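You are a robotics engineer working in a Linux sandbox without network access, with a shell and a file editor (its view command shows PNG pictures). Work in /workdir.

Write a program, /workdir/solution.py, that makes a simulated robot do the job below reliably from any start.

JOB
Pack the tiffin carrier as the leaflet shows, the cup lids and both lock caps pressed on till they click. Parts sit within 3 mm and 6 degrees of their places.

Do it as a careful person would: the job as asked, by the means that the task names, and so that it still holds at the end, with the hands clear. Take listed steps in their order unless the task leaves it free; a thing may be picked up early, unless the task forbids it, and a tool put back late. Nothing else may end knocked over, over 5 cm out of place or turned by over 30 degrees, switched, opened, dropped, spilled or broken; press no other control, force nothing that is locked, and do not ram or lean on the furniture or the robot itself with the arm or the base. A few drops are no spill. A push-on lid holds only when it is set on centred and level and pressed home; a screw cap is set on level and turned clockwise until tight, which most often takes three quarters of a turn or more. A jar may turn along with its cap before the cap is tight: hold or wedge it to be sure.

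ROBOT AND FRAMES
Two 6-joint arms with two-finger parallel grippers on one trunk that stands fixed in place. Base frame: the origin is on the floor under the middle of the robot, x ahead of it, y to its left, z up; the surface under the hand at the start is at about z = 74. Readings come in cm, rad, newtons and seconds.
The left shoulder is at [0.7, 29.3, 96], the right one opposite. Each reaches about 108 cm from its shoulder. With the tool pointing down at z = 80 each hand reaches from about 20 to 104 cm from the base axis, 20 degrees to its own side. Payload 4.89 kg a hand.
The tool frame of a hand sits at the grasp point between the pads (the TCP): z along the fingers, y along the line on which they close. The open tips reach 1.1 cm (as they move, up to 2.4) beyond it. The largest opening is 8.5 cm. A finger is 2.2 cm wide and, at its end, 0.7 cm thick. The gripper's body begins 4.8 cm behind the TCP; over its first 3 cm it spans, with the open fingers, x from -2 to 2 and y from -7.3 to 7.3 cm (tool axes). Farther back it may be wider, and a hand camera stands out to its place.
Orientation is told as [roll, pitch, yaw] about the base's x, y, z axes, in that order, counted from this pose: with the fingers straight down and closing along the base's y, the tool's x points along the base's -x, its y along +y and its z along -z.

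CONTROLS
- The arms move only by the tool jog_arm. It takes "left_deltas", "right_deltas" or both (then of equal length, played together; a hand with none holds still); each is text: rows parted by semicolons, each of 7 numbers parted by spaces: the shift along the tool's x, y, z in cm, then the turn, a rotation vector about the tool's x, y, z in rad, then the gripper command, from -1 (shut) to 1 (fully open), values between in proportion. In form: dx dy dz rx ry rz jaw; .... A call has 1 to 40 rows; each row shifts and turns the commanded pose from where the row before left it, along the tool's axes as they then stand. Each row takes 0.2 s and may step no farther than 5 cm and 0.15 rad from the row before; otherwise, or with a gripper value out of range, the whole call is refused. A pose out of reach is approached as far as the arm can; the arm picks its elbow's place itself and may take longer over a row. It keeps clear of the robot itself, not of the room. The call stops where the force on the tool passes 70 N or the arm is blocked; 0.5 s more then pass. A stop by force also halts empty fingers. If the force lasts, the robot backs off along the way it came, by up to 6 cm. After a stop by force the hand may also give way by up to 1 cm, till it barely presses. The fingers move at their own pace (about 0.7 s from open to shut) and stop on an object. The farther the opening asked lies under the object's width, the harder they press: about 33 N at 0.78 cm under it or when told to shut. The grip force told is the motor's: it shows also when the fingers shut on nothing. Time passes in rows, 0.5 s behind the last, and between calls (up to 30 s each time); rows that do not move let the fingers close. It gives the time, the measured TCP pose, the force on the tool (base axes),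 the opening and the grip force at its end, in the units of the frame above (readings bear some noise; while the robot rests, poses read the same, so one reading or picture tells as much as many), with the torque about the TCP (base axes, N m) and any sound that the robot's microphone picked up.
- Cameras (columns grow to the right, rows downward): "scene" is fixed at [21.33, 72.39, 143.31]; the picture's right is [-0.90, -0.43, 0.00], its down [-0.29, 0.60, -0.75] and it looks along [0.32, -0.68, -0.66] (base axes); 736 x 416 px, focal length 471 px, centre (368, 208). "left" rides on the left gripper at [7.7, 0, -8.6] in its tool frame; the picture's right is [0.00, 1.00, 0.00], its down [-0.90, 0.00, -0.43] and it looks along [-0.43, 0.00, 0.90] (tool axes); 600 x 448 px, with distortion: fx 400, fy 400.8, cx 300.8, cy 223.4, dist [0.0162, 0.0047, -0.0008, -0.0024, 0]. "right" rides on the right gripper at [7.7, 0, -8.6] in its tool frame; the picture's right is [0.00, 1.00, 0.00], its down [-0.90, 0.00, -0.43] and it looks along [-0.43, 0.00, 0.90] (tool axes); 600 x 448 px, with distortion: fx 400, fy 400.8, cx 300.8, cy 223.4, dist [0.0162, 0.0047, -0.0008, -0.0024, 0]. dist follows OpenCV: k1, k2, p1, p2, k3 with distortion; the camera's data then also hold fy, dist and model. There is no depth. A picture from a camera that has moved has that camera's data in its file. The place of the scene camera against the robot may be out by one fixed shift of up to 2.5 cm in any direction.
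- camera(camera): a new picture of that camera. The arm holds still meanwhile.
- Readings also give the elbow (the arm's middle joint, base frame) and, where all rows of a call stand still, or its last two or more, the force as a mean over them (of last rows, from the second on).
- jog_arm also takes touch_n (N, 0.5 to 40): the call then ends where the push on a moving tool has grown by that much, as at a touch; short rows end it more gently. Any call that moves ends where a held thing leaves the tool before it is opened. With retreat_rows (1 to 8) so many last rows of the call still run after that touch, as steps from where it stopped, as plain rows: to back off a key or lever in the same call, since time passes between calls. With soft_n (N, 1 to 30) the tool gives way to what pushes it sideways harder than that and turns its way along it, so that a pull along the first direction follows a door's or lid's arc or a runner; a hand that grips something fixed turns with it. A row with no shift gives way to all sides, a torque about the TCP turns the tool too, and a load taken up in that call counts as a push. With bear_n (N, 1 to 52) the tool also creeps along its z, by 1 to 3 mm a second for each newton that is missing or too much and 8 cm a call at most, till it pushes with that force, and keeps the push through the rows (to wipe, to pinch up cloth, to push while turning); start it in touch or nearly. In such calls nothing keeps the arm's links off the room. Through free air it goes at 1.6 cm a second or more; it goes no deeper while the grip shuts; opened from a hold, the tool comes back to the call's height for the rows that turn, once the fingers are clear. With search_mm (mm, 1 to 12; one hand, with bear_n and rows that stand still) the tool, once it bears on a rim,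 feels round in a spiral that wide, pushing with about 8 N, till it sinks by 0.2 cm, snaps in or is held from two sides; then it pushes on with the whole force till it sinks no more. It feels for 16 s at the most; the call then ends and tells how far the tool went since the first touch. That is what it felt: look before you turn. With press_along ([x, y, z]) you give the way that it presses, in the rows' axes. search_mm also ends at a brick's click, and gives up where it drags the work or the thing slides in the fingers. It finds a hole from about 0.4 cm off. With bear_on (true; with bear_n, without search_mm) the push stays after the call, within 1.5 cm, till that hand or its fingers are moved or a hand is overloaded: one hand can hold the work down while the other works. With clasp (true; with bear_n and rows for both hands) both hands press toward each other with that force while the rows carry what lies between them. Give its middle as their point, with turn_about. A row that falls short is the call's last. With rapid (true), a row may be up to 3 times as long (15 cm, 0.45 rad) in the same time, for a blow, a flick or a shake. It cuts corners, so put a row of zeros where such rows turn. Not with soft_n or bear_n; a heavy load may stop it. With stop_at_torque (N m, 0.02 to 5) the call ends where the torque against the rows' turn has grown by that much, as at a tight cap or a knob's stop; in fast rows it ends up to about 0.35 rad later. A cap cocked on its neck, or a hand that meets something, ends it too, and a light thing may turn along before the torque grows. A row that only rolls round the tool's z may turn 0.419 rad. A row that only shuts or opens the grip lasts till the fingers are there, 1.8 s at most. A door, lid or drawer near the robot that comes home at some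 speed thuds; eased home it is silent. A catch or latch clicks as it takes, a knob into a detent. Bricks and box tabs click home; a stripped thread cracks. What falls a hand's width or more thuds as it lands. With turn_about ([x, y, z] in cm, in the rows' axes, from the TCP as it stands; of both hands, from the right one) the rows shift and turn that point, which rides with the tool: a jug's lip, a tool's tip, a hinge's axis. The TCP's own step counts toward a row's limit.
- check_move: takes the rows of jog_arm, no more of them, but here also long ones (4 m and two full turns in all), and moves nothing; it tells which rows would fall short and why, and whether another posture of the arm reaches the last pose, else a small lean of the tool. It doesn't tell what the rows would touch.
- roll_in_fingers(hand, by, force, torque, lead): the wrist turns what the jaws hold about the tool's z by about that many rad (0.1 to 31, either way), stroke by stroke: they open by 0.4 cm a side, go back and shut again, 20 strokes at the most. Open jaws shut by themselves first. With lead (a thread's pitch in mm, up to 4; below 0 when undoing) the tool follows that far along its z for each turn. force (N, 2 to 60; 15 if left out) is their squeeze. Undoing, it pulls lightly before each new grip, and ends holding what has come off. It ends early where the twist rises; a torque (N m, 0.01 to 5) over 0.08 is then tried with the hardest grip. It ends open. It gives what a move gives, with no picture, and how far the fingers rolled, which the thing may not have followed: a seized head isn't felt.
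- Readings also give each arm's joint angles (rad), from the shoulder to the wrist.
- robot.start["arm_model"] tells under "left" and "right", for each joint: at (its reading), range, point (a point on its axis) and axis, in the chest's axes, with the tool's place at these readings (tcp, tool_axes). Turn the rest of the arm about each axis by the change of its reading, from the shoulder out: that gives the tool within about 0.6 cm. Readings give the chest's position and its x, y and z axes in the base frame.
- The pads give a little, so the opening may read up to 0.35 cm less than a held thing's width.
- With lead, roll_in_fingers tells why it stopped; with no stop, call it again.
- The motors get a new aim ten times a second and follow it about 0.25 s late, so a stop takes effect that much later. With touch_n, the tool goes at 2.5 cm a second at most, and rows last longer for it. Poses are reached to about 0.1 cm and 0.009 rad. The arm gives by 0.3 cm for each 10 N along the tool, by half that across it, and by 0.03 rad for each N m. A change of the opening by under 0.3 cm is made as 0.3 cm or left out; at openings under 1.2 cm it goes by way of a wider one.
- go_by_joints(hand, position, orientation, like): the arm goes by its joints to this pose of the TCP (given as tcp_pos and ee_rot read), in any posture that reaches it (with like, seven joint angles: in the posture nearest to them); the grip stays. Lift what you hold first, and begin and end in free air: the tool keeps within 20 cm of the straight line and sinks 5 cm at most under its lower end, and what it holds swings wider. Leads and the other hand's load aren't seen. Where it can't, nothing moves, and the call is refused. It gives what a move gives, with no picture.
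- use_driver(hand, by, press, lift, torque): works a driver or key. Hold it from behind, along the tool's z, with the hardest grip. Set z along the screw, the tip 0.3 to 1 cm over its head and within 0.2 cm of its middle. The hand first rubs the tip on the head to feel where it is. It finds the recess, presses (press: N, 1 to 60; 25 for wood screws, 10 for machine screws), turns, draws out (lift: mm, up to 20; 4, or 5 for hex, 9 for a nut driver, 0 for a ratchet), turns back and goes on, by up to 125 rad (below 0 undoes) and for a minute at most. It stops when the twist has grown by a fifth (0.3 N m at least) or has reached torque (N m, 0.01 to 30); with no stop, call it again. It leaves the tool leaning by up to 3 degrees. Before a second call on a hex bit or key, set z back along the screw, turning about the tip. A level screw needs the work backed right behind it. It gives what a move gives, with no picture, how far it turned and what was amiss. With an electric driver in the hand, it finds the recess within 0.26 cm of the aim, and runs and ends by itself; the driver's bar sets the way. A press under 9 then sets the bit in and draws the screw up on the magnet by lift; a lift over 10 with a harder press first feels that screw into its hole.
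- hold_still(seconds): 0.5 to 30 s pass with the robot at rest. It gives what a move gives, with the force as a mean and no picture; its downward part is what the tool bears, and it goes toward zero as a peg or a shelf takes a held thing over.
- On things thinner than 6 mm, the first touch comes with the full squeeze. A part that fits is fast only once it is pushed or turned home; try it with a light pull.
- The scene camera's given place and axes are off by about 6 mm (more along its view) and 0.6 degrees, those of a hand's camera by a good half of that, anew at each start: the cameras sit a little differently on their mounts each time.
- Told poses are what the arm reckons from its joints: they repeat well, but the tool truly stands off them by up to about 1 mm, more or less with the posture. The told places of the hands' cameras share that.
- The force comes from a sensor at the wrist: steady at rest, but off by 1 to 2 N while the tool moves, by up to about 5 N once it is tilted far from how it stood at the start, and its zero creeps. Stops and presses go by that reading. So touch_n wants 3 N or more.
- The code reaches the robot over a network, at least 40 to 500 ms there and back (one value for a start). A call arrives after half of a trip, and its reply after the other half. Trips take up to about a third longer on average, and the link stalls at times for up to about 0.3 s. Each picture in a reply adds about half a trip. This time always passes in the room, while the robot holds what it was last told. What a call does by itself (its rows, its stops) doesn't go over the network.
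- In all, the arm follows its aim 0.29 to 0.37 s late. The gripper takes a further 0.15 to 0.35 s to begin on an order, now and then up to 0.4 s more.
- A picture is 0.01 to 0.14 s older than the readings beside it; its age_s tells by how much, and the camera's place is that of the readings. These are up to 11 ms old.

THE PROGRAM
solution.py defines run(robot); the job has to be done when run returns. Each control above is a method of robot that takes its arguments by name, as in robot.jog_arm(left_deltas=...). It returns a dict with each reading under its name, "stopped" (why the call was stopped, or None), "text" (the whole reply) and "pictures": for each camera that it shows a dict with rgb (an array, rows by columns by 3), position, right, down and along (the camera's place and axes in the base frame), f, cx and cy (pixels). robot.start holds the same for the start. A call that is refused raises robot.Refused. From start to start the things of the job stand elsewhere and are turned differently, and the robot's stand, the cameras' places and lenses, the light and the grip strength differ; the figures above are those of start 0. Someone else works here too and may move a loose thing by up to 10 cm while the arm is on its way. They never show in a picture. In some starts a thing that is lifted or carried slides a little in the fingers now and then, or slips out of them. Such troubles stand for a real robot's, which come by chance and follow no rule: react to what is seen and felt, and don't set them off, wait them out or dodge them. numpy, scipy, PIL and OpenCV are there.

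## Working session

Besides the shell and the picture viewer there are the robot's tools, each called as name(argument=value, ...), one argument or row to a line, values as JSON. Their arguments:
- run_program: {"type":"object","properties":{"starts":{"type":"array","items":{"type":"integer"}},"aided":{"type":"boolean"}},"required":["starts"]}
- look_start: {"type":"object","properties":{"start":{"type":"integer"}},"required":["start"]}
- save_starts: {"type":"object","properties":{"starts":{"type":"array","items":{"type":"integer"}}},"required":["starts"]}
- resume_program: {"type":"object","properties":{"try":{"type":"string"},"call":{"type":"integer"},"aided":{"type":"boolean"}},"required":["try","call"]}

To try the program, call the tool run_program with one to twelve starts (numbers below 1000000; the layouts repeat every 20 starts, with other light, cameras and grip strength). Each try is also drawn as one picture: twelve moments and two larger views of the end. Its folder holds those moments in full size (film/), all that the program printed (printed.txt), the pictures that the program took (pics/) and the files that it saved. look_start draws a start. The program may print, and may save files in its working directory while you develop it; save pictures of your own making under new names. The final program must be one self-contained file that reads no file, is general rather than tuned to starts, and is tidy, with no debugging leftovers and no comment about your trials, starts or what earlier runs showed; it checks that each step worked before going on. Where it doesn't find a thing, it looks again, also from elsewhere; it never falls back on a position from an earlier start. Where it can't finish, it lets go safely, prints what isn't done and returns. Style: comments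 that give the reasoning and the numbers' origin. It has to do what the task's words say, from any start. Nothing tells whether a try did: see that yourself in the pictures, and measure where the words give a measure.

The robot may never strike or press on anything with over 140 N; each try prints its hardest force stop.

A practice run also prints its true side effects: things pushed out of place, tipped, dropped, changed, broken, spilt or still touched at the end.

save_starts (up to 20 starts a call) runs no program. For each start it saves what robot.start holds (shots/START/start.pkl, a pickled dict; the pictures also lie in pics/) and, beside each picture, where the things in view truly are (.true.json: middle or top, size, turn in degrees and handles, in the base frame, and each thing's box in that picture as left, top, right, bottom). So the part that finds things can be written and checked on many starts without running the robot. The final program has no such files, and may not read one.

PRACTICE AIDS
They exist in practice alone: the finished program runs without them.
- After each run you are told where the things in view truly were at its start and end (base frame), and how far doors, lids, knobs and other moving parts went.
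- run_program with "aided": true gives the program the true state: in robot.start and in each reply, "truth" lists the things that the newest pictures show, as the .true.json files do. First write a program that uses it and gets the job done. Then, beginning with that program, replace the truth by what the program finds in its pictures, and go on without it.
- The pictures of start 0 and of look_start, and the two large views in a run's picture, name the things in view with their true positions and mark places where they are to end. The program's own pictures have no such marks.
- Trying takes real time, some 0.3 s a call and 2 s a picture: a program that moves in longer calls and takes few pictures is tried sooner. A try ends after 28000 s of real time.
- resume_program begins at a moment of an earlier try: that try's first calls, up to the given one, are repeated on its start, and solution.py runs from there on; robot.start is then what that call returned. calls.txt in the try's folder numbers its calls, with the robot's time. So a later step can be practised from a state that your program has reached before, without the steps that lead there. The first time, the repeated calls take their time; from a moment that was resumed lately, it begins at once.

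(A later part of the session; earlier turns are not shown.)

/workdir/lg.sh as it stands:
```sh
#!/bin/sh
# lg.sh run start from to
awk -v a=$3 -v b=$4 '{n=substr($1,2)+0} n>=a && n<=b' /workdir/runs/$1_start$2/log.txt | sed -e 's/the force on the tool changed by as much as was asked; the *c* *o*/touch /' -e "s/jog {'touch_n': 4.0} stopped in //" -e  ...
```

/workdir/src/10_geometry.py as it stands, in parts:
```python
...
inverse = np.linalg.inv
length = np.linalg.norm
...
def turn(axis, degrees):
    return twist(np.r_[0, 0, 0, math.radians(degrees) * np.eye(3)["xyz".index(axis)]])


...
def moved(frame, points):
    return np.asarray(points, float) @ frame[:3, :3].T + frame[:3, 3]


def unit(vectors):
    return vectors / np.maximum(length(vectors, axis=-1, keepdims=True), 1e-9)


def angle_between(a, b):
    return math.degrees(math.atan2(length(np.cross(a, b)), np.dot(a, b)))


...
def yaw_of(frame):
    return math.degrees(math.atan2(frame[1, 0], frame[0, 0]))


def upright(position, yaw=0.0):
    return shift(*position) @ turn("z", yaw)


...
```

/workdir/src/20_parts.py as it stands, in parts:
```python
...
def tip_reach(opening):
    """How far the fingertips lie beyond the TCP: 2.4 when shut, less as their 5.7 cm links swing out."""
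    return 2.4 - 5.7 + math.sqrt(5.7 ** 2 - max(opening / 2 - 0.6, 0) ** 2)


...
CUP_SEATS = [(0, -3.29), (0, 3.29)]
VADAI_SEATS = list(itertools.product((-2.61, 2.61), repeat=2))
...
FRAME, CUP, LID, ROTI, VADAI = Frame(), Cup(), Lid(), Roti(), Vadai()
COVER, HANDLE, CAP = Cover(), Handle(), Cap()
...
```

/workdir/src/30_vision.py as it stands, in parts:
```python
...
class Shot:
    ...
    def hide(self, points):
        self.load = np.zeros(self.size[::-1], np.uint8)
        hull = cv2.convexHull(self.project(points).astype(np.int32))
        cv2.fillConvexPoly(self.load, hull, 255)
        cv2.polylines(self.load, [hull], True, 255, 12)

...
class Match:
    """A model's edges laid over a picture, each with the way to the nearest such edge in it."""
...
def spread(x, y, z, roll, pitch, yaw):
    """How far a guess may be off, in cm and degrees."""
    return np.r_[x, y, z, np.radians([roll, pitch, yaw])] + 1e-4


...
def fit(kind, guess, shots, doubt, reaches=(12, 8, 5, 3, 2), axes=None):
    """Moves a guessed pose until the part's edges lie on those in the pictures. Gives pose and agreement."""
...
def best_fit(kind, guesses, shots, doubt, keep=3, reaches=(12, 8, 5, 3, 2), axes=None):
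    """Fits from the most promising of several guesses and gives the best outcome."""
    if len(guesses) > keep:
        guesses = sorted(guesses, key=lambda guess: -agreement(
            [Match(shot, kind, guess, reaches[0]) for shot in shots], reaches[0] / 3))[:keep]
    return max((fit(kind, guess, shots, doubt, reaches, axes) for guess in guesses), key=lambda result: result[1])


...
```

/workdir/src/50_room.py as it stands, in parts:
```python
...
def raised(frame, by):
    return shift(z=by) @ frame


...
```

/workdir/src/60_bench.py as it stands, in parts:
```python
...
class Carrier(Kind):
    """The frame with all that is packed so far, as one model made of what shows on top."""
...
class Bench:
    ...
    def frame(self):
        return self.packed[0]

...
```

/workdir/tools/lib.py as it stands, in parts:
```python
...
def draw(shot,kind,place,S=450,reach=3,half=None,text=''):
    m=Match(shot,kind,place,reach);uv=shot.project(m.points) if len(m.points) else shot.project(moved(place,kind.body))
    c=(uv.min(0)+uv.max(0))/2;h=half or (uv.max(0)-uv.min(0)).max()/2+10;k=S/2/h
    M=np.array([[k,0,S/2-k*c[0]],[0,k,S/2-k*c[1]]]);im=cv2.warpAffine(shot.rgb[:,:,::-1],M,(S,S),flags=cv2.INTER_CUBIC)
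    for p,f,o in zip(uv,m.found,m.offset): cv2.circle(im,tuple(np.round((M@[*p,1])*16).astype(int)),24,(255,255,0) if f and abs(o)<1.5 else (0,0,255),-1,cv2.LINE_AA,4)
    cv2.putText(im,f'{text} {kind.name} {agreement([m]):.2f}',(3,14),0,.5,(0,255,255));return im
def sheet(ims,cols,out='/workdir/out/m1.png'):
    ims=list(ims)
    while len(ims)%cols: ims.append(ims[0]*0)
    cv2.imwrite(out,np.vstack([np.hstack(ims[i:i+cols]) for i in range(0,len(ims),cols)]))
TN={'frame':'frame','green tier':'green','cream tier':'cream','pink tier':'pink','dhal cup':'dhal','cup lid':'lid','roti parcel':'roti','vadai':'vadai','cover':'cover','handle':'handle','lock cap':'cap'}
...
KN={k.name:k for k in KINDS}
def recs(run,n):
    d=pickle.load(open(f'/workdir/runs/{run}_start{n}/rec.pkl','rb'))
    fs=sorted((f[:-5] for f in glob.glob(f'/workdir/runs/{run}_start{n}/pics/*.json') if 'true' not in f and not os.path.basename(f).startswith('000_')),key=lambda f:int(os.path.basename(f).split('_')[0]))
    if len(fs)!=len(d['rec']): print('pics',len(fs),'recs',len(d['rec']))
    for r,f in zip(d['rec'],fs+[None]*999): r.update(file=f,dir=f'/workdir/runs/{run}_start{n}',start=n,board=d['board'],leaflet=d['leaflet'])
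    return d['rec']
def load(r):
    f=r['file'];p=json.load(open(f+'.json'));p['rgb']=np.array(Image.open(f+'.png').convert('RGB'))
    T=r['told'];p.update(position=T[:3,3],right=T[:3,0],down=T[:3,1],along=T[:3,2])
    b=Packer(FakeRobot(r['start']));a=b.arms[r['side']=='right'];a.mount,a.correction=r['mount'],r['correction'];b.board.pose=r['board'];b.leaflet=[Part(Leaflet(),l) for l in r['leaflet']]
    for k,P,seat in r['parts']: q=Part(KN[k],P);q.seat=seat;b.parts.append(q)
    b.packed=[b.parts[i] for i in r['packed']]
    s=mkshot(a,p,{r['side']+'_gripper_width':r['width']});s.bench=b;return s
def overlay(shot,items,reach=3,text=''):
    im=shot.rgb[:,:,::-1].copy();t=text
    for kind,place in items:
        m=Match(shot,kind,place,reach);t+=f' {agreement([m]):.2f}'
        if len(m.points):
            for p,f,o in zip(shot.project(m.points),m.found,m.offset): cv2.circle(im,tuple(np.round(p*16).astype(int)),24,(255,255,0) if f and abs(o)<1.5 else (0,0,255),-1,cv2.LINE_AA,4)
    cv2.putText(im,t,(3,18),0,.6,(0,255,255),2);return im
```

```bash
cd /workdir && ./lg.sh 018 13 699 770 175; echo; for n in 0 3 8; do grep "carrier False" runs/018_start$n/log.txt | head -2 | cut -c1-90; done; ./lg.sh 018 3 50 110 175
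```

```text
[701 1700s] hold [0.02 -0.04 0.05][-0. 0. 0.] sc 0.88 was err[12.27 -14.58 23.16] tilt 90/0 now err[12.22 -14.54 23.16] tilt 90/0
[701 1700s] carrier True sc 0.63 shown 0.89 d [0.01 0.04 0.] -0.0 err[0.03 -0.08 0.09] tilt 0/0 dyaw 0.9
[703 1706s] row 17 (right: touch tcp [80.16, -4.39, 95.36] F [-0.5, -3.9, -0.3] w 1.67
[703 1706s] left 0.57
[706 1711s] hold [-0.23 0.03 0.37][-0.1 -1.7 -0.3] sc 0.98 was err[12.27 -14.58 23.1] tilt 90/0 now err[12.22 -14.32 22.75] tilt 88/0
[706 1711s] carrier True sc 0.63 shown 0.89 d [-0.03 0.02 0.] -0.0 err[0. -0.06 0.09] tilt 0/0 dyaw 0.8
[708 1718s] row 18 (right: touch tcp [80.31, -4.71, 95.53] F [0.1, -3.2, 0.0] w 1.67
[708 1718s] left 0.48
[711 1722s] hold [-0.03 0. -0.08][-0. 0. 0.] sc 0.93 was err[12.25 -14.56 23.06] tilt 90/0 now err[12.27 -14.63 23.06] tilt 90/0
[711 1722s] carrier True sc 0.62 shown 0.88 d [0.01 -0.01 0.] -0.0 err[0.01 -0.07 0.09] tilt 0/0 dyaw 0.8
[713 1728s] row 17 (right: touch tcp [80.48, -4.45, 95.59] F [0.3, -3.8, -0.1] w 1.67
[713 1728s] left 0.54
[716 1733s] hold [-0. -0. -0.][-0. 0. 0.] sc 0.93 was err[12.27 -14.61 23.02] tilt 90/0 now err[12.27 -14.61 23.02] tilt 90/0
[716 1733s] carrier True sc 0.62 shown 0.89 d [0.02 -0. 0.] 0.0 err[0.03 -0.07 0.09] tilt 0/0 dyaw 0.8
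[718 1739s] row 18 (right: touch tcp [79.99, -4.68, 95.5] F [0.4, -3.1, 0.6] w 1.67
[718 1739s] left 0.44
[721 1743s] hold [-0. -0. -0.][-0. 0. 0.] sc 0.94 was err[12.13 -14.64 23.06] tilt 90/0 now err[12.13 -14.64 23.06] tilt 90/0
[721 1743s] carrier True sc 0.62 shown 0.88 d [-0.02 0.01 0.] -0.0 err[0.01 -0.06 0.09] tilt 0/0 dyaw 0.8
[723 1749s] row 18 (right: touch tcp [80.24, -4.3, 95.41] F [-0.6, -3.9, -0.4] w 1.67
[723 1749s] left 0.37
[730 1762s] measure lock cap [79.49 -2.51 93.79] sc 0.91 tilt 90 err[12.09 -14.51 17.79] tilt 90/0
[730 1762s] sits True [0.06 0.12 0.11]
[730 1762s] press
[734 1774s] row 12 (right: touch tcp [79.56, -2.42, 97.14] F [-1.0, -2.8, -0.9] w 0.0
[734 1774s] left 0.55
[735 1776s] jog {'bear_n': 14} None tcp [79.59, -2.36, 97.11] F [-2.5, -6.5, 13.0] w 0.0
[736 1778s] jog {'bear_n': 24} None snap tcp [79.55, -2.39, 97.01] F [-5.0, -11.2, 21.7] w 0.0
[741 1786s] ATTEMPT lock cap [8.85 0. 18.65]
[746 1807s] measure lock cap None
[746 1807s] search lock cap
[750 1815s] ! attempt the lock cap was not where it was expected
[750 1815s] ATTEMPT lock cap [8.85 0. 18.65]
[754 1830s] measure lock cap None
[754 1830s] search lock cap
[758 1838s] ! attempt the lock cap was not where it was expected
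[758 1838s] ATTEMPT lock cap [8.85 0. 18.65]
[762 1854s] measure lock cap None
[762 1854s] search lock cap
[766 1861s] ! attempt the lock cap was not where it was expected
[766 1861s] ATTEMPT lock cap [8.85 0. 18.65]
[770 1877s] measure lock cap None
[770 1877s] search lock cap

[496 1139s]   carrier False sc 0.00 shown 0.00 d [0. 0. 0.] 0.0 err[-0.03 -0.11  0.06] til
[520 1200s]   carrier False sc 0.00 shown 0.00 d [0. 0. 0.] 0.0 err[-0.03 -0.12  0.07] til
[588 1328s]   carrier False sc 0.00 shown 0.15 d [0. 0. 0.] 0.0 err[ 0.25 -0.06  0.24] til
[612 1388s]   carrier False sc 0.00 shown 0.15 d [0. 0. 0.] 0.0 err[ 0.25 -0.04  0.24] til
[68 172s]   carrier False sc 0.00 shown 0.24 d [0. 0. 0.] 0.0 err[0.07 0.04 0.04] tilt 0/0
[529 1234s]   carrier False sc 0.00 shown 0.00 d [0. 0. 0.] 0.0 err[ 0.13 -0.    0.23] til
[51 114s] ATTEMPT green tier [0. 0. 1.3]
[51 114s] find_carrier
[55 130s] carrier True sc 0.88 shown 1.00 d [-0.21 0.1 -0.13] 0.1 err[0. 0.04 -0.08] tilt 0/0 dyaw -0.5
[59 138s] measure green tier [83.48 25.98 77.51] sc 0.97 tilt 0 err[-0.02 -0.02 -0.09] tilt 0/0 dyaw -0.1
[59 138s] carry left cost 1.1 g1.0 pick 0.0/2.64 put 0.1/2.64 lean 12,12 to [82.7 -12.36 76.17]
[66 156s] picked w 0.43 gf 23.3
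[66 156s] put_down
[68 163s] hold [0.12 0.08 -0.03][0.1 0. 0.4] sc 0.78 was err[0.09 -0.13 -0.16] tilt 0/1 dyaw 0.4 now err[-0.01 -0.03 -0.16] tilt 0/1 dyaw -0.1
[77 184s] measure green tier [82.67 -12.29 78.76] sc 0.87 tilt 0 err[-0.03 0.01 -0.14] tilt 0/0 dyaw 0.1
[77 184s] ! attempt the green tier does not sit right
[77 184s] ATTEMPT green tier [0. 0. 1.3]
[81 198s] measure green tier [82.67 -12.28 78.73] sc 0.94 tilt 0 err[-0.03 0.02 -0.17] tilt 0/0 dyaw -0.0
[81 198s] carry left cost 1.2 g1.0 pick 0.1/2.64 put 0.1/2.64 lean 12,12 to [82.7 -12.36 76.17]
[88 215s] picked w 0.43 gf 23.8
[88 215s] put_down
[90 217s] hold [0.15 0.08 -0.03][-0. 0. -0.1] sc 0.82 was err[0.13 -0.14 -0.15] tilt 0/0 dyaw 0.1 now err[-0.01 -0.03 -0.15] tilt 0/0 dyaw 0.2
[92 223s] row 21 (left: touch tcp [83.6, -5.66, 81.08] F [-0.2, 0.9, -2.2] w 0.43
[92 223s] left 0.20
[99 237s] measure green tier [82.74 -12.34 78.75] sc 0.93 tilt 0 err[0.04 -0.04 -0.15] tilt 0/0 dyaw 0.4
[99 237s] ! attempt the green tier does not sit right
[99 237s] ATTEMPT green tier [0. 0. 1.3]
[103 247s] measure green tier [82.75 -12.34 78.74] sc 0.88 tilt 0 err[0.05 -0.04 -0.16] tilt 0/0 dyaw 0.4
[103 247s] carry left cost 1.2 g1.0 pick 0.1/2.64 put 0.1/2.64 lean 12,12 to [82.7 -12.36 76.17]
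[110 265s] picked w 0.43 gf 23.6
[110 265s] put_down
```

```bash
cd /workdir && cat > tools/ov.py <<'E'
# ov.py run:start:call ...   overlays of load and carrier (and all parts with 'a')
exec(open('/workdir/tools/lib.py').read())
ims=[]
for a in sys.argv[1:]:
    run,n,c,*f=a.split(':');r=min(recs(run,int(n)),key=lambda r:abs(r['n']-int(c)));s=load(r);b=s.bench;items=[]
    if r['load']:
        k=KN[r['load']];P=s.tool@r['hold'];im=overlay(s,[(k,P)],text=f"{n}:{r['n']}");s.rgb=im[:,:,::-1];s.hide(moved(P,k.body))
    if f: items=[(p.kind,p.pose) for p in b.parts if p.seat is None and Match(s,p.kind,p.pose,3).share_shown>0.3]
    elif b.packed:
        C=Carrier(b.packed);items=[(C,fit(C,b.frame.pose,[s],spread(0.15,0.15,0,0,0,0.7))[0])]
    ims.append(overlay(s,items,text='               ' if r['load'] else f"{n}:{r['n']}"))
sheet(ims,3)
E
python tools/ov.py $(for n in 0 3 8; do echo 018:$n:$(grep "carrier False" runs/018_start$n/log.txt | head -1 | tr -d '[' | awk '{print $1}'); done) 018:13:560 018:13:591 018:13:643
```

```text
(no output)
```

View /workdir/out/m1.png

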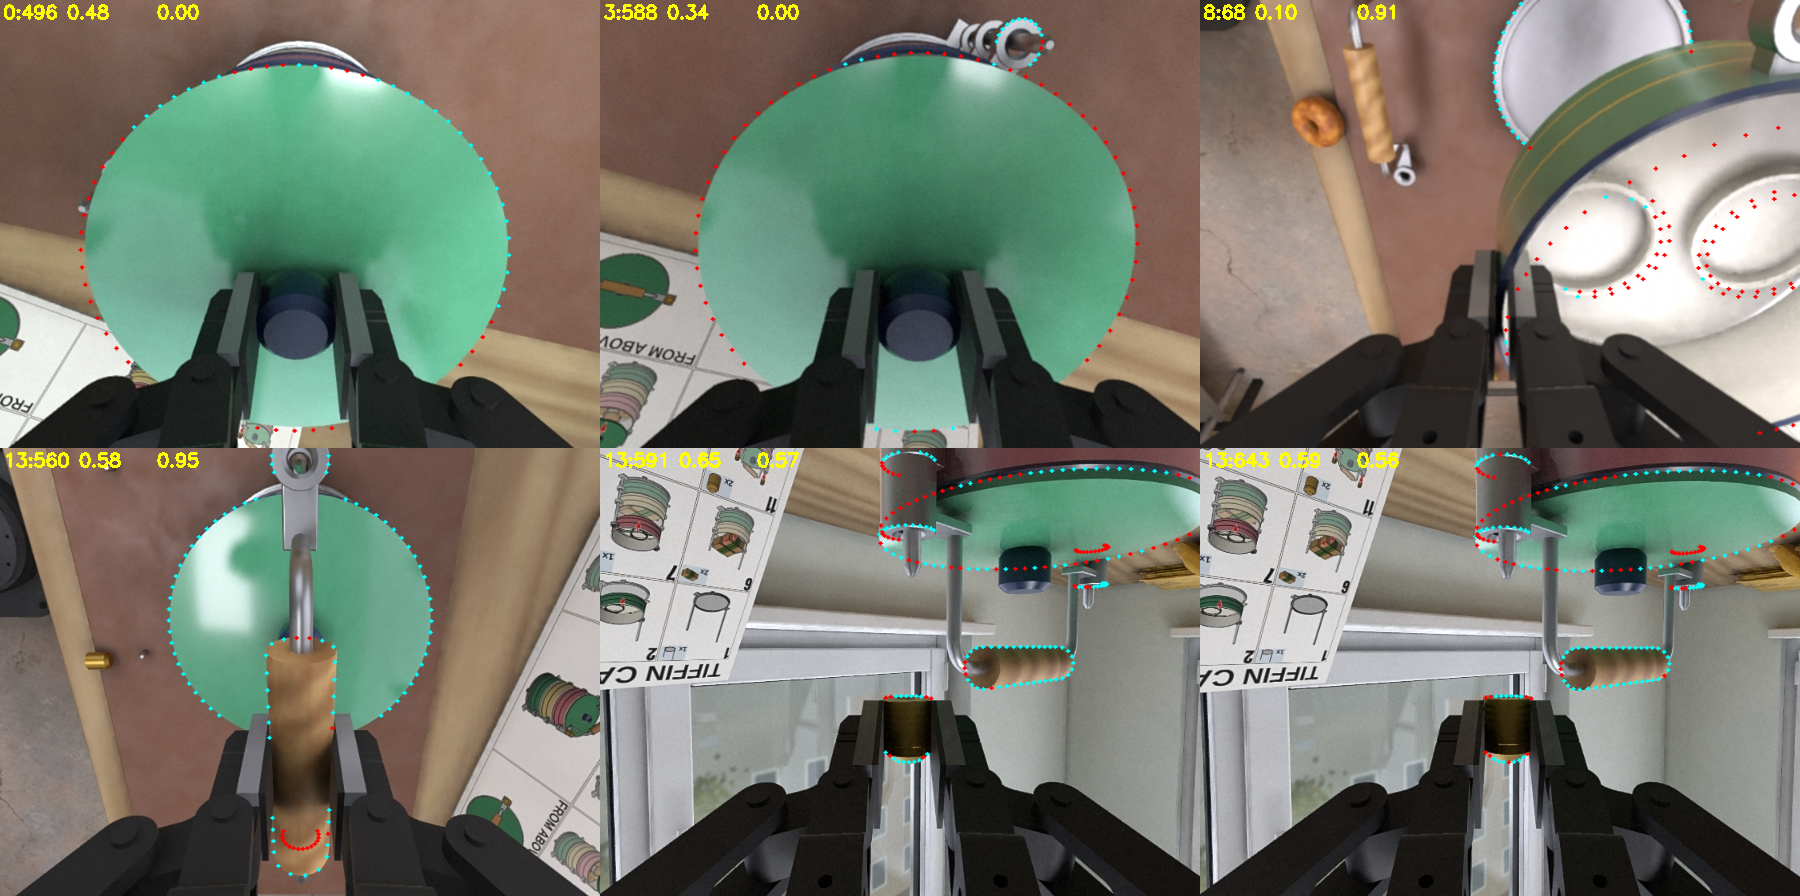

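```bash
cd /workdir && cat > tools/t14.py <<'E'
exec(open('/workdir/tools/lib.py').read())
run=sys.argv[1];name=sys.argv[2];k=KN[name]
for n in map(int,sys.argv[3:]):
    R=recs(run,n)
    for i,r in enumerate(R[:-2]):
        if r['load']==name and 'hover' in r['where'] and not R[i+1]['load']:
            q=R[i+2];tool=r['told']@inverse(r['mount']);m=moved(tool@r['hold'],k.middle)
            def tr(rr):
                c=[t for t in rr['truth'] if TN[name] in t['name']];return min(c,key=lambda t:length((m-t['centre'])[:2])) if c else None
            a,b=tr(r),tr(q);top=[p for p in (r['parts'][j] for j in r['packed']) if 'tier' in p[0]][-1]
            T=[t for t in q['truth']+r['truth'] if TN[top[0]] in t['name']]
            if not(a and b and T): continue
            F=r['parts'][r['packed'][0]][1];Ft=upright(T[0]['centre'],yaw_of(F)+((T[0]['yaw']-yaw_of(F)+45)%90-45));l=moved(inverse(Ft),b['centre'])
            seats=np.array({'vadai':VADAI_SEATS,'roti parcel':[(0,2.47),(0,-2.47)]}.get(name,CUP_SEATS));s=seats[length(seats-l[:2],axis=1).argmin()];e=Ft[:2,:2]@(l[:2]-s)
            ax,ay=unit(tool[:2,0]),unit(tool[:2,1]);d=(np.array(b['centre'])-a['centre'])[:2];out=Ft[:2,:2]@unit(s)
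            print(n,r['n'],f"lean {math.degrees(math.asin(tool[2,0])):.0f} final err tool xy {e@ax:+.2f} {e@ay:+.2f} |{length(e):.2f}| moved since hover {d@ax:+.2f} {d@ay:+.2f} outward {out@ax:+.1f} {out@ay:+.1f} tilt {a['tilt']} {b['tilt']}")
E
python tools/t14.py 018 vadai 0 3 8 13; python tools/t14.py 018 "roti parcel" 0 3 8 13;./lg.sh 018 13 339 384 150; grep -c "left 0.[6-9]\|left 1" runs/018_start*/log.txt
```

```text
0 333 lean -6 final err tool xy +0.23 +0.07 |0.24| moved since hover -0.14 +0.14 outward -1.0 +0.0 tilt 6 0
0 373 lean 24 final err tool xy +0.27 -0.00 |0.27| moved since hover +0.14 -0.00 outward +1.0 -0.0 tilt 12 0
0 419 lean -5 final err tool xy +0.16 -0.00 |0.16| moved since hover -0.14 +0.00 outward -1.0 +0.0 tilt 7 0
0 472 lean 24 final err tool xy +0.13 -0.00 |0.13| moved since hover +0.00 +0.00 outward +1.0 -0.0 tilt 5 0
3 447 lean -9 final err tool xy +0.22 +0.02 |0.22| moved since hover +0.14 -0.03 outward -1.0 -0.0 tilt 3 0
3 485 lean -12 final err tool xy +0.14 -0.04 |0.15| moved since hover +0.28 -0.06 outward -1.0 -0.0 tilt 0 0
3 523 lean 12 final err tool xy +0.14 -0.02 |0.14| moved since hover +0.14 -0.03 outward +1.0 +0.0 tilt 0 0
3 566 lean 14 final err tool xy +0.08 +0.07 |0.10| moved since hover -0.05 +0.08 outward +1.0 +0.0 tilt 2 0
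8 376 lean -21 final err tool xy +0.23 +0.01 |0.23| moved since hover -0.14 -0.00 outward -1.0 +0.0 tilt 4 0
8 414 lean 12 final err tool xy -0.01 +0.06 |0.07| moved since hover -0.00 +0.14 outward +1.0 +0.0 tilt 0 0
8 452 lean -9 final err tool xy +0.23 +0.01 |0.23| moved since hover +0.14 +0.00 outward -1.0 +0.0 tilt 3 0
8 507 lean 16 final err tool xy +0.20 -0.00 |0.20| moved since hover +0.00 +0.00 outward +1.0 -0.0 tilt 5 0
13 375 lean -10 final err tool xy +0.23 -0.13 |0.26| moved since hover +0.00 -0.14 outward -1.0 +0.0 tilt 2 0
13 413 lean -10 final err tool xy +0.23 +0.01 |0.23| moved since hover +0.21 +0.07 outward -1.0 -0.0 tilt 2 0
13 461 lean -10 final err tool xy +0.23 +0.01 |0.23| moved since hover +0.07 -0.07 outward -1.0 +0.0 tilt 2 0
13 506 lean 17 final err tool xy +0.27 -0.08 |0.28| moved since hover +0.07 -0.07 outward +1.0 -0.0 tilt 6 0
0 235 lean -0 final err tool xy +0.10 +0.03 |0.10| moved since hover +0.00 +0.00 outward +0.0 +1.0 tilt 0 0
0 260 lean -0 final err tool xy +0.10 -0.13 |0.16| moved since hover +0.00 -0.10 outward +0.0 -1.0 tilt 0 0
3 362 lean 0 final err tool xy +0.03 +0.08 |0.09| moved since hover -0.10 +0.02 outward -0.0 +1.0 tilt 0 0
3 386 lean 0 final err tool xy +0.07 -0.10 |0.12| moved since hover -0.12 -0.08 outward +0.0 -1.0 tilt 1 0
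8 284 lean -0 final err tool xy +0.04 +0.07 |0.08| moved since hover +0.10 +0.10 outward +0.0 -1.0 tilt 0 0
8 308 lean 0 final err tool xy +0.06 +0.13 |0.14| moved since hover -0.00 +0.10 outward +0.0 +1.0 tilt 0 0
13 278 lean -0 final err tool xy +0.10 +0.03 |0.10| moved since hover -0.00 +0.10 outward -0.0 +1.0 tilt 1 0
13 302 lean -0 final err tool xy -0.10 -0.13 |0.16| moved since hover +0.00 +0.00 outward +0.0 -1.0 tilt 2 0
[339 870s] measure pink tier [79.51 5.41 88.28] sc 0.89 tilt 0 err[-0.09 -0.09 -0.02] tilt 0/0 dyaw -0.4
[339 870s] sits True [-0.01 0.05 -0.02]
[339 870s] ATTEMPT vadai [-2.61 -2.61 11.2]
[339 870s] find_carrier
[344 890s] carrier True sc 0.89 shown 1.00 d [0.01 0.1 -0.02] -0.2 err[0.02 0.01 0.04] tilt 0/0 dyaw 0.5
[350 912s] measure vadai [70.02 -8.06 76.08] sc 0.91 tilt 0 err[0.02 0.04 -0.02] tilt 0/0
[350 912s] carry left cost 4.0 g1.0 pick 0.3/5.55 put 2.7/5.55 lean 12,12 to [82.16 2.92 86.54]
[360 936s] holds False asked 4.27 4.25 0.0
[365 942s] holds False asked 4.21 4.25 0.1
[370 948s] holds True asked 4.15 4.16 0.2
[371 951s] picked w 4.16 gf 0.5
[373 957s] hold [-0.08 0.02 0.3][0.2 -2.4 -0.1] sc 0.92 was err[0.02 0.01 0.08] tilt 0/0 now err[0.14 -0.07 -0.2] tilt 2/0
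[373 957s] carrier True sc 0.92 shown 0.73 d [0.03 0.01 -0.] 0.1 err[0.06 0.02 0.04] tilt 0/0 dyaw 0.6
[375 959s] hold [-0. 0. 0.][-0. 0. -0.] sc 0.95 was err[0.12 -0.13 -0.16] tilt 0/2 now err[0.13 -0.13 -0.16] tilt 0/2
[375 959s] carrier True sc 0.88 shown 0.70 d [0.02 -0.01 -0.] -0.0 err[0.08 0.01 0.04] tilt 0/0 dyaw 0.5
[384 980s] measure vadai [82.01 2.96 87.26] sc 0.81 tilt 0 err[0.01 -0.04 -0.04] tilt 0/0
[384 980s] carrier True sc 0.79 shown 0.81 d [-0.01 -0. -0.01] 0.1 err[0.07 0.01 0.02] tilt 0/0 dyaw 0.6
[384 980s] sits True [0.03 0.2 -0.01]
[384 980s] ATTEMPT vadai [-2.61 2.61 11.2]
runs/018_start0/log.txt:2
runs/018_start13/log.txt:2
runs/018_start3/log.txt:5
runs/018_start8/log.txt:4
```

```bash
cd /workdir && cat > tools/t10.py <<'E'
exec(open('/workdir/tools/lib.py').read())
rows=collections.defaultdict(list)
def sight(k,s,P):
    near,sc=fit(k,P,[s],spread(0.1,0.1,0,0,0,1),(5,3,2))
    closing=s.tool[:3,1];pads=upright(moved(s.tool,(0,moved(inverse(s.tool)@P,k.middle)[1],tip_reach(k.width)-0.8)),math.degrees(math.atan2(-closing[0],closing[1])))
    gs=[raised(pads@turn('y',sw)@inverse(pads)@near,-d) for d,sw in itertools.product((0,0.5,1.0),(0,-15,15))]
    far,fs=best_fit(k,gs,[s],spread(0.02,0.05,1,1,8,1),3,(24,14,8,5,3,2),pads);return near,sc,far,fs
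for run,ns in (('018',(0,3,8,13)),('013',(1,13))):
  for n in ns:
    prev=None
    for r in recs(run,n):
        if r['load'] and 'check_hold' in r['where'] and not (prev and prev['load']) and not(run=='013' and r['load']=='vadai'):
            k=KN[r['load']]
            if k is COVER and len(rows[k.name])>5: prev=r;continue
            s=load(r);P0=s.tool@r['hold'];o=[]
            for dz in (0,0.5):
                near,sc,far,fs=sight(k,s,raised(P0,dz))
                dn=moved(near,k.middle)-moved(P0,k.middle);df=moved(far,k.middle)-moved(P0,k.middle);ax=unit(s.tool[:3,0]*(1,1,0))
                o+=[sc,dn@ax,fs,length(df[:2]),df[2],angle_between(far[:3,2],P0[:3,2])]
            rows[k.name].append(o)
        prev=r
print('near sc, near dx, far sc, far lateral, far dz, tilt | the same with a 0.5 slide')
for k,v in rows.items(): v=np.array(v);print(k,len(v));print('  min',v.min(0));print('  med',np.median(v,0));print('  max',v.max(0))
E
time python tools/t10.py
```

```text
near sc, near dx, far sc, far lateral, far dz, tilt | the same with a 0.5 slide
green tier 11
  min [ 0.14 -0.06  0.68  0.08 -0.59  0.14  0.07 -0.04  0.71  0.02 -0.64  0.45]
  med [ 0.78  0.12  0.83  0.18 -0.02  0.42  0.09  0.03  0.81  0.07 -0.18  0.8 ]
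  max [0.83 0.2  0.87 0.22 0.01 4.15 0.18 0.06 0.85 0.13 0.09 4.33]
dhal cup 16
  min [ 0.62 -0.13  0.71  0.02 -0.13  0.08  0.05 -0.07  0.74  0.01 -0.02  0.07]
  med [0.76 0.01 0.8  0.04 0.01 0.42 0.18 0.08 0.8  0.09 0.09 0.8 ]
  max [0.86 0.21 0.89 0.11 0.07 1.23 0.4  0.17 0.9  0.25 0.26 2.1 ]
cup lid 12
  min [ 0.44 -0.03  0.69  0.02 -0.07  0.34  0.13  0.02  0.57  0.02 -0.23  0.27]
  med [ 0.71  0.02  0.81  0.04 -0.04  1.14  0.17  0.08  0.74  0.09  0.07  2.17]
  max [ 0.87  0.12  0.9   0.12 -0.02  2.5   0.4   0.21  0.88  0.2   0.34  6.58]
cream tier 6
  min [ 0.25 -0.04  0.82  0.05 -0.44  0.27  0.03 -0.04  0.82  0.05 -0.6   0.36]
  med [ 0.79 -0.    0.93  0.1  -0.04  0.98  0.04  0.    0.93  0.07 -0.1   0.99]
  max [0.9  0.05 0.96 0.14 0.   2.12 0.09 0.04 0.96 0.09 0.   2.64]
roti parcel 12
  min [ 0.32 -0.05  0.59  0.02 -0.28  0.14  0.07  0.01  0.47  0.03 -0.35  0.54]
  med [ 0.64 -0.01  0.68  0.07 -0.05  0.47  0.3   0.09  0.57  0.14  0.09  1.19]
  max [ 0.72  0.04  0.76  0.11 -0.    1.35  0.36  0.15  0.61  0.19  0.19  8.93]
pink tier 11
  min [ 0.14 -0.05  0.82  0.07 -0.56  0.47  0.14 -0.06  0.79  0.06 -0.59  0.32]
  med [ 0.71  0.    0.84  0.09 -0.05  0.64  0.16  0.04  0.82  0.1  -0.02  0.87]
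  max [ 0.77  0.06  0.87  0.11 -0.01  0.89  0.18  0.1   0.87  0.13  0.1   1.44]
vadai 16
  min [ 0.18 -0.07  0.64  0.05 -0.5   1.11  0.07 -0.01  0.64  0.02 -0.39  1.13]
  med [ 0.65  0.09  0.77  0.16 -0.07  2.76  0.12  0.04  0.91  0.08 -0.22  2.52]
  max [ 0.82  0.22  0.96  0.23 -0.01 28.62  0.45  0.12  0.96  0.16 -0.01 42.89]
cover 6
  min [ 0.47 -0.09  0.83  0.02 -0.17  0.18  0.24 -0.06  0.83  0.01 -0.17  0.16]
  med [ 0.49 -0.02  0.85  0.02 -0.16  0.33  0.26 -0.    0.85  0.02 -0.16  0.38]
  max [ 0.52  0.01  0.9   0.08 -0.15  0.61  0.28  0.03  0.9   0.07 -0.16  0.6 ]
handle 1
  min [ 0.6   0.02  0.64  0.06 -0.01  1.25  0.38  0.07  0.61  0.05  0.01  1.52]
  med [ 0.6   0.02  0.64  0.06 -0.01  1.25  0.38  0.07  0.61  0.05  0.01  1.52]
  max [ 0.6   0.02  0.64  0.06 -0.01  1.25  0.38  0.07  0.61  0.05  0.01  1.52]
lock cap 3
  min [ 0.72 -0.07  0.7   0.07 -0.03  1.6   0.16 -0.16  0.71  0.13  0.01  2.82]
  med [ 0.8   0.05  0.82  0.08 -0.    2.07  0.36 -0.01  0.86  0.14  0.07  4.23]
  max [0.88 0.06 0.96 0.09 0.03 3.62 0.47 0.   0.89 0.22 0.34 8.6 ]
real	0m8.705s
user	0m8.708s
sys	0m0.132s
```

```bash
cd /workdir && cat > tools/t15.py <<'E'
exec(open('/workdir/tools/lib.py').read())
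def sight(k,s,P,sl):
    near,sc=fit(k,P,[s],spread(0.1,0.1,0,0,0,1),(5,3,2))
    closing=s.tool[:3,1];pads=upright(moved(s.tool,(0,moved(inverse(s.tool)@P,k.middle)[1],tip_reach(k.width)-0.8)),math.degrees(math.atan2(-closing[0],closing[1])))
    gs=[raised(pads@turn('y',sw)@inverse(pads)@P,-d) for d,sw in itertools.product((0,0.5,1.0),(0,-sl[4],sl[4]))]
    far,fs=best_fit(k,gs,[s],spread(*sl),3,(24,14,8,5,3,2),pads);return near,sc,far,fs
ims=[]
for n in (0,3,8,13):
    prev=None
    for r in recs('018',n):
        if r['load']=='vadai' and 'check_hold' in r['where'] and not (prev and prev['load']):
            k=VADAI;s=load(r);P0=s.tool@r['hold'];m=moved(P0,k.middle);t=min((t for t in r['truth'] if 'vadai' in t['name']),key=lambda t:length(m-t['centre']))
            o=f"{n} {r['n']} true dz {t['centre'][2]-m[2]:+.2f} tilt {t['tilt']} "
            for sl in ((0.02,0.05,1,1,8,1),(0.02,0.05,1,0,0,0)):
                near,sc,far,fs=sight(k,s,P0,sl);df=moved(far,k.middle)-m
                o+=f"| {sc:.2f} {fs:.2f} lat {length(df[:2]):.2f} dz {df[2]:+.2f} t {angle_between(far[:3,2],P0[:3,2]):.0f} "
            print(o);ims.append(draw(s,k,P0,S=300,half=110,text=f"{n} {r['n']}"))
        prev=r
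sheet(ims[:12],6)
E
python tools/t15.py
```

```text
0 329 true dz -0.14 tilt 0 | 0.50 0.77 lat 0.04 dz -0.20 t 0 | 0.50 0.76 lat 0.04 dz -0.20 t 0 
0 369 true dz -0.11 tilt 0 | 0.65 0.90 lat 0.15 dz -0.47 t 22 | 0.65 0.77 lat 0.03 dz -0.14 t 0 
0 415 true dz -0.10 tilt 0 | 0.62 0.74 lat 0.04 dz -0.16 t 1 | 0.62 0.73 lat 0.03 dz -0.15 t 0 
0 470 true dz +0.17 tilt 5 | 0.69 0.78 lat 0.04 dz -0.31 t 5 | 0.69 0.74 lat 0.02 dz -0.24 t 0 
3 445 true dz -0.23 tilt 0 | 0.73 0.93 lat 0.03 dz -0.18 t 2 | 0.73 0.90 lat 0.02 dz -0.17 t 0 
3 483 true dz -0.27 tilt 1 | 0.74 0.94 lat 0.06 dz -0.19 t 2 | 0.74 0.85 lat 0.04 dz -0.20 t 0 
3 521 true dz -0.15 tilt 0 | 0.70 0.69 lat 0.15 dz -0.28 t 22 | 0.70 0.61 lat 0.05 dz -0.00 t 0 
3 564 true dz -0.13 tilt 0 | 0.58 0.76 lat 0.20 dz -0.42 t 31 | 0.58 0.49 lat 0.04 dz -0.04 t 0 
8 372 true dz -0.25 tilt 13 | 0.18 0.96 lat 0.14 dz -0.38 t 10 | 0.18 0.63 lat 0.01 dz -0.47 t 0 
8 412 true dz -0.27 tilt 0 | 0.82 0.84 lat 0.03 dz -0.06 t 1 | 0.82 0.84 lat 0.02 dz -0.03 t 0 
8 450 true dz -0.22 tilt 0 | 0.77 0.92 lat 0.01 dz -0.14 t 1 | 0.77 0.91 lat 0.00 dz -0.13 t 0 
8 503 true dz -0.09 tilt 2 | 0.59 0.67 lat 0.14 dz -0.43 t 21 | 0.59 0.65 lat 0.05 dz -0.11 t 0 
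13 373 true dz -0.08 tilt 0 | 0.61 0.86 lat 0.02 dz -0.16 t 0 | 0.61 0.86 lat 0.02 dz -0.16 t 0 
13 411 true dz -0.01 tilt 0 | 0.65 0.96 lat 0.02 dz -0.24 t 2 | 0.65 0.93 lat 0.02 dz -0.22 t 0 
13 459 true dz -0.12 tilt 0 | 0.55 0.89 lat 0.01 dz -0.20 t 0 | 0.55 0.89 lat 0.01 dz -0.20 t 0 
13 502 true dz +0.15 tilt 2 | 0.68 0.78 lat 0.03 dz -0.17 t 3 | 0.68 0.77 lat 0.02 dz -0.14 t 0 
```

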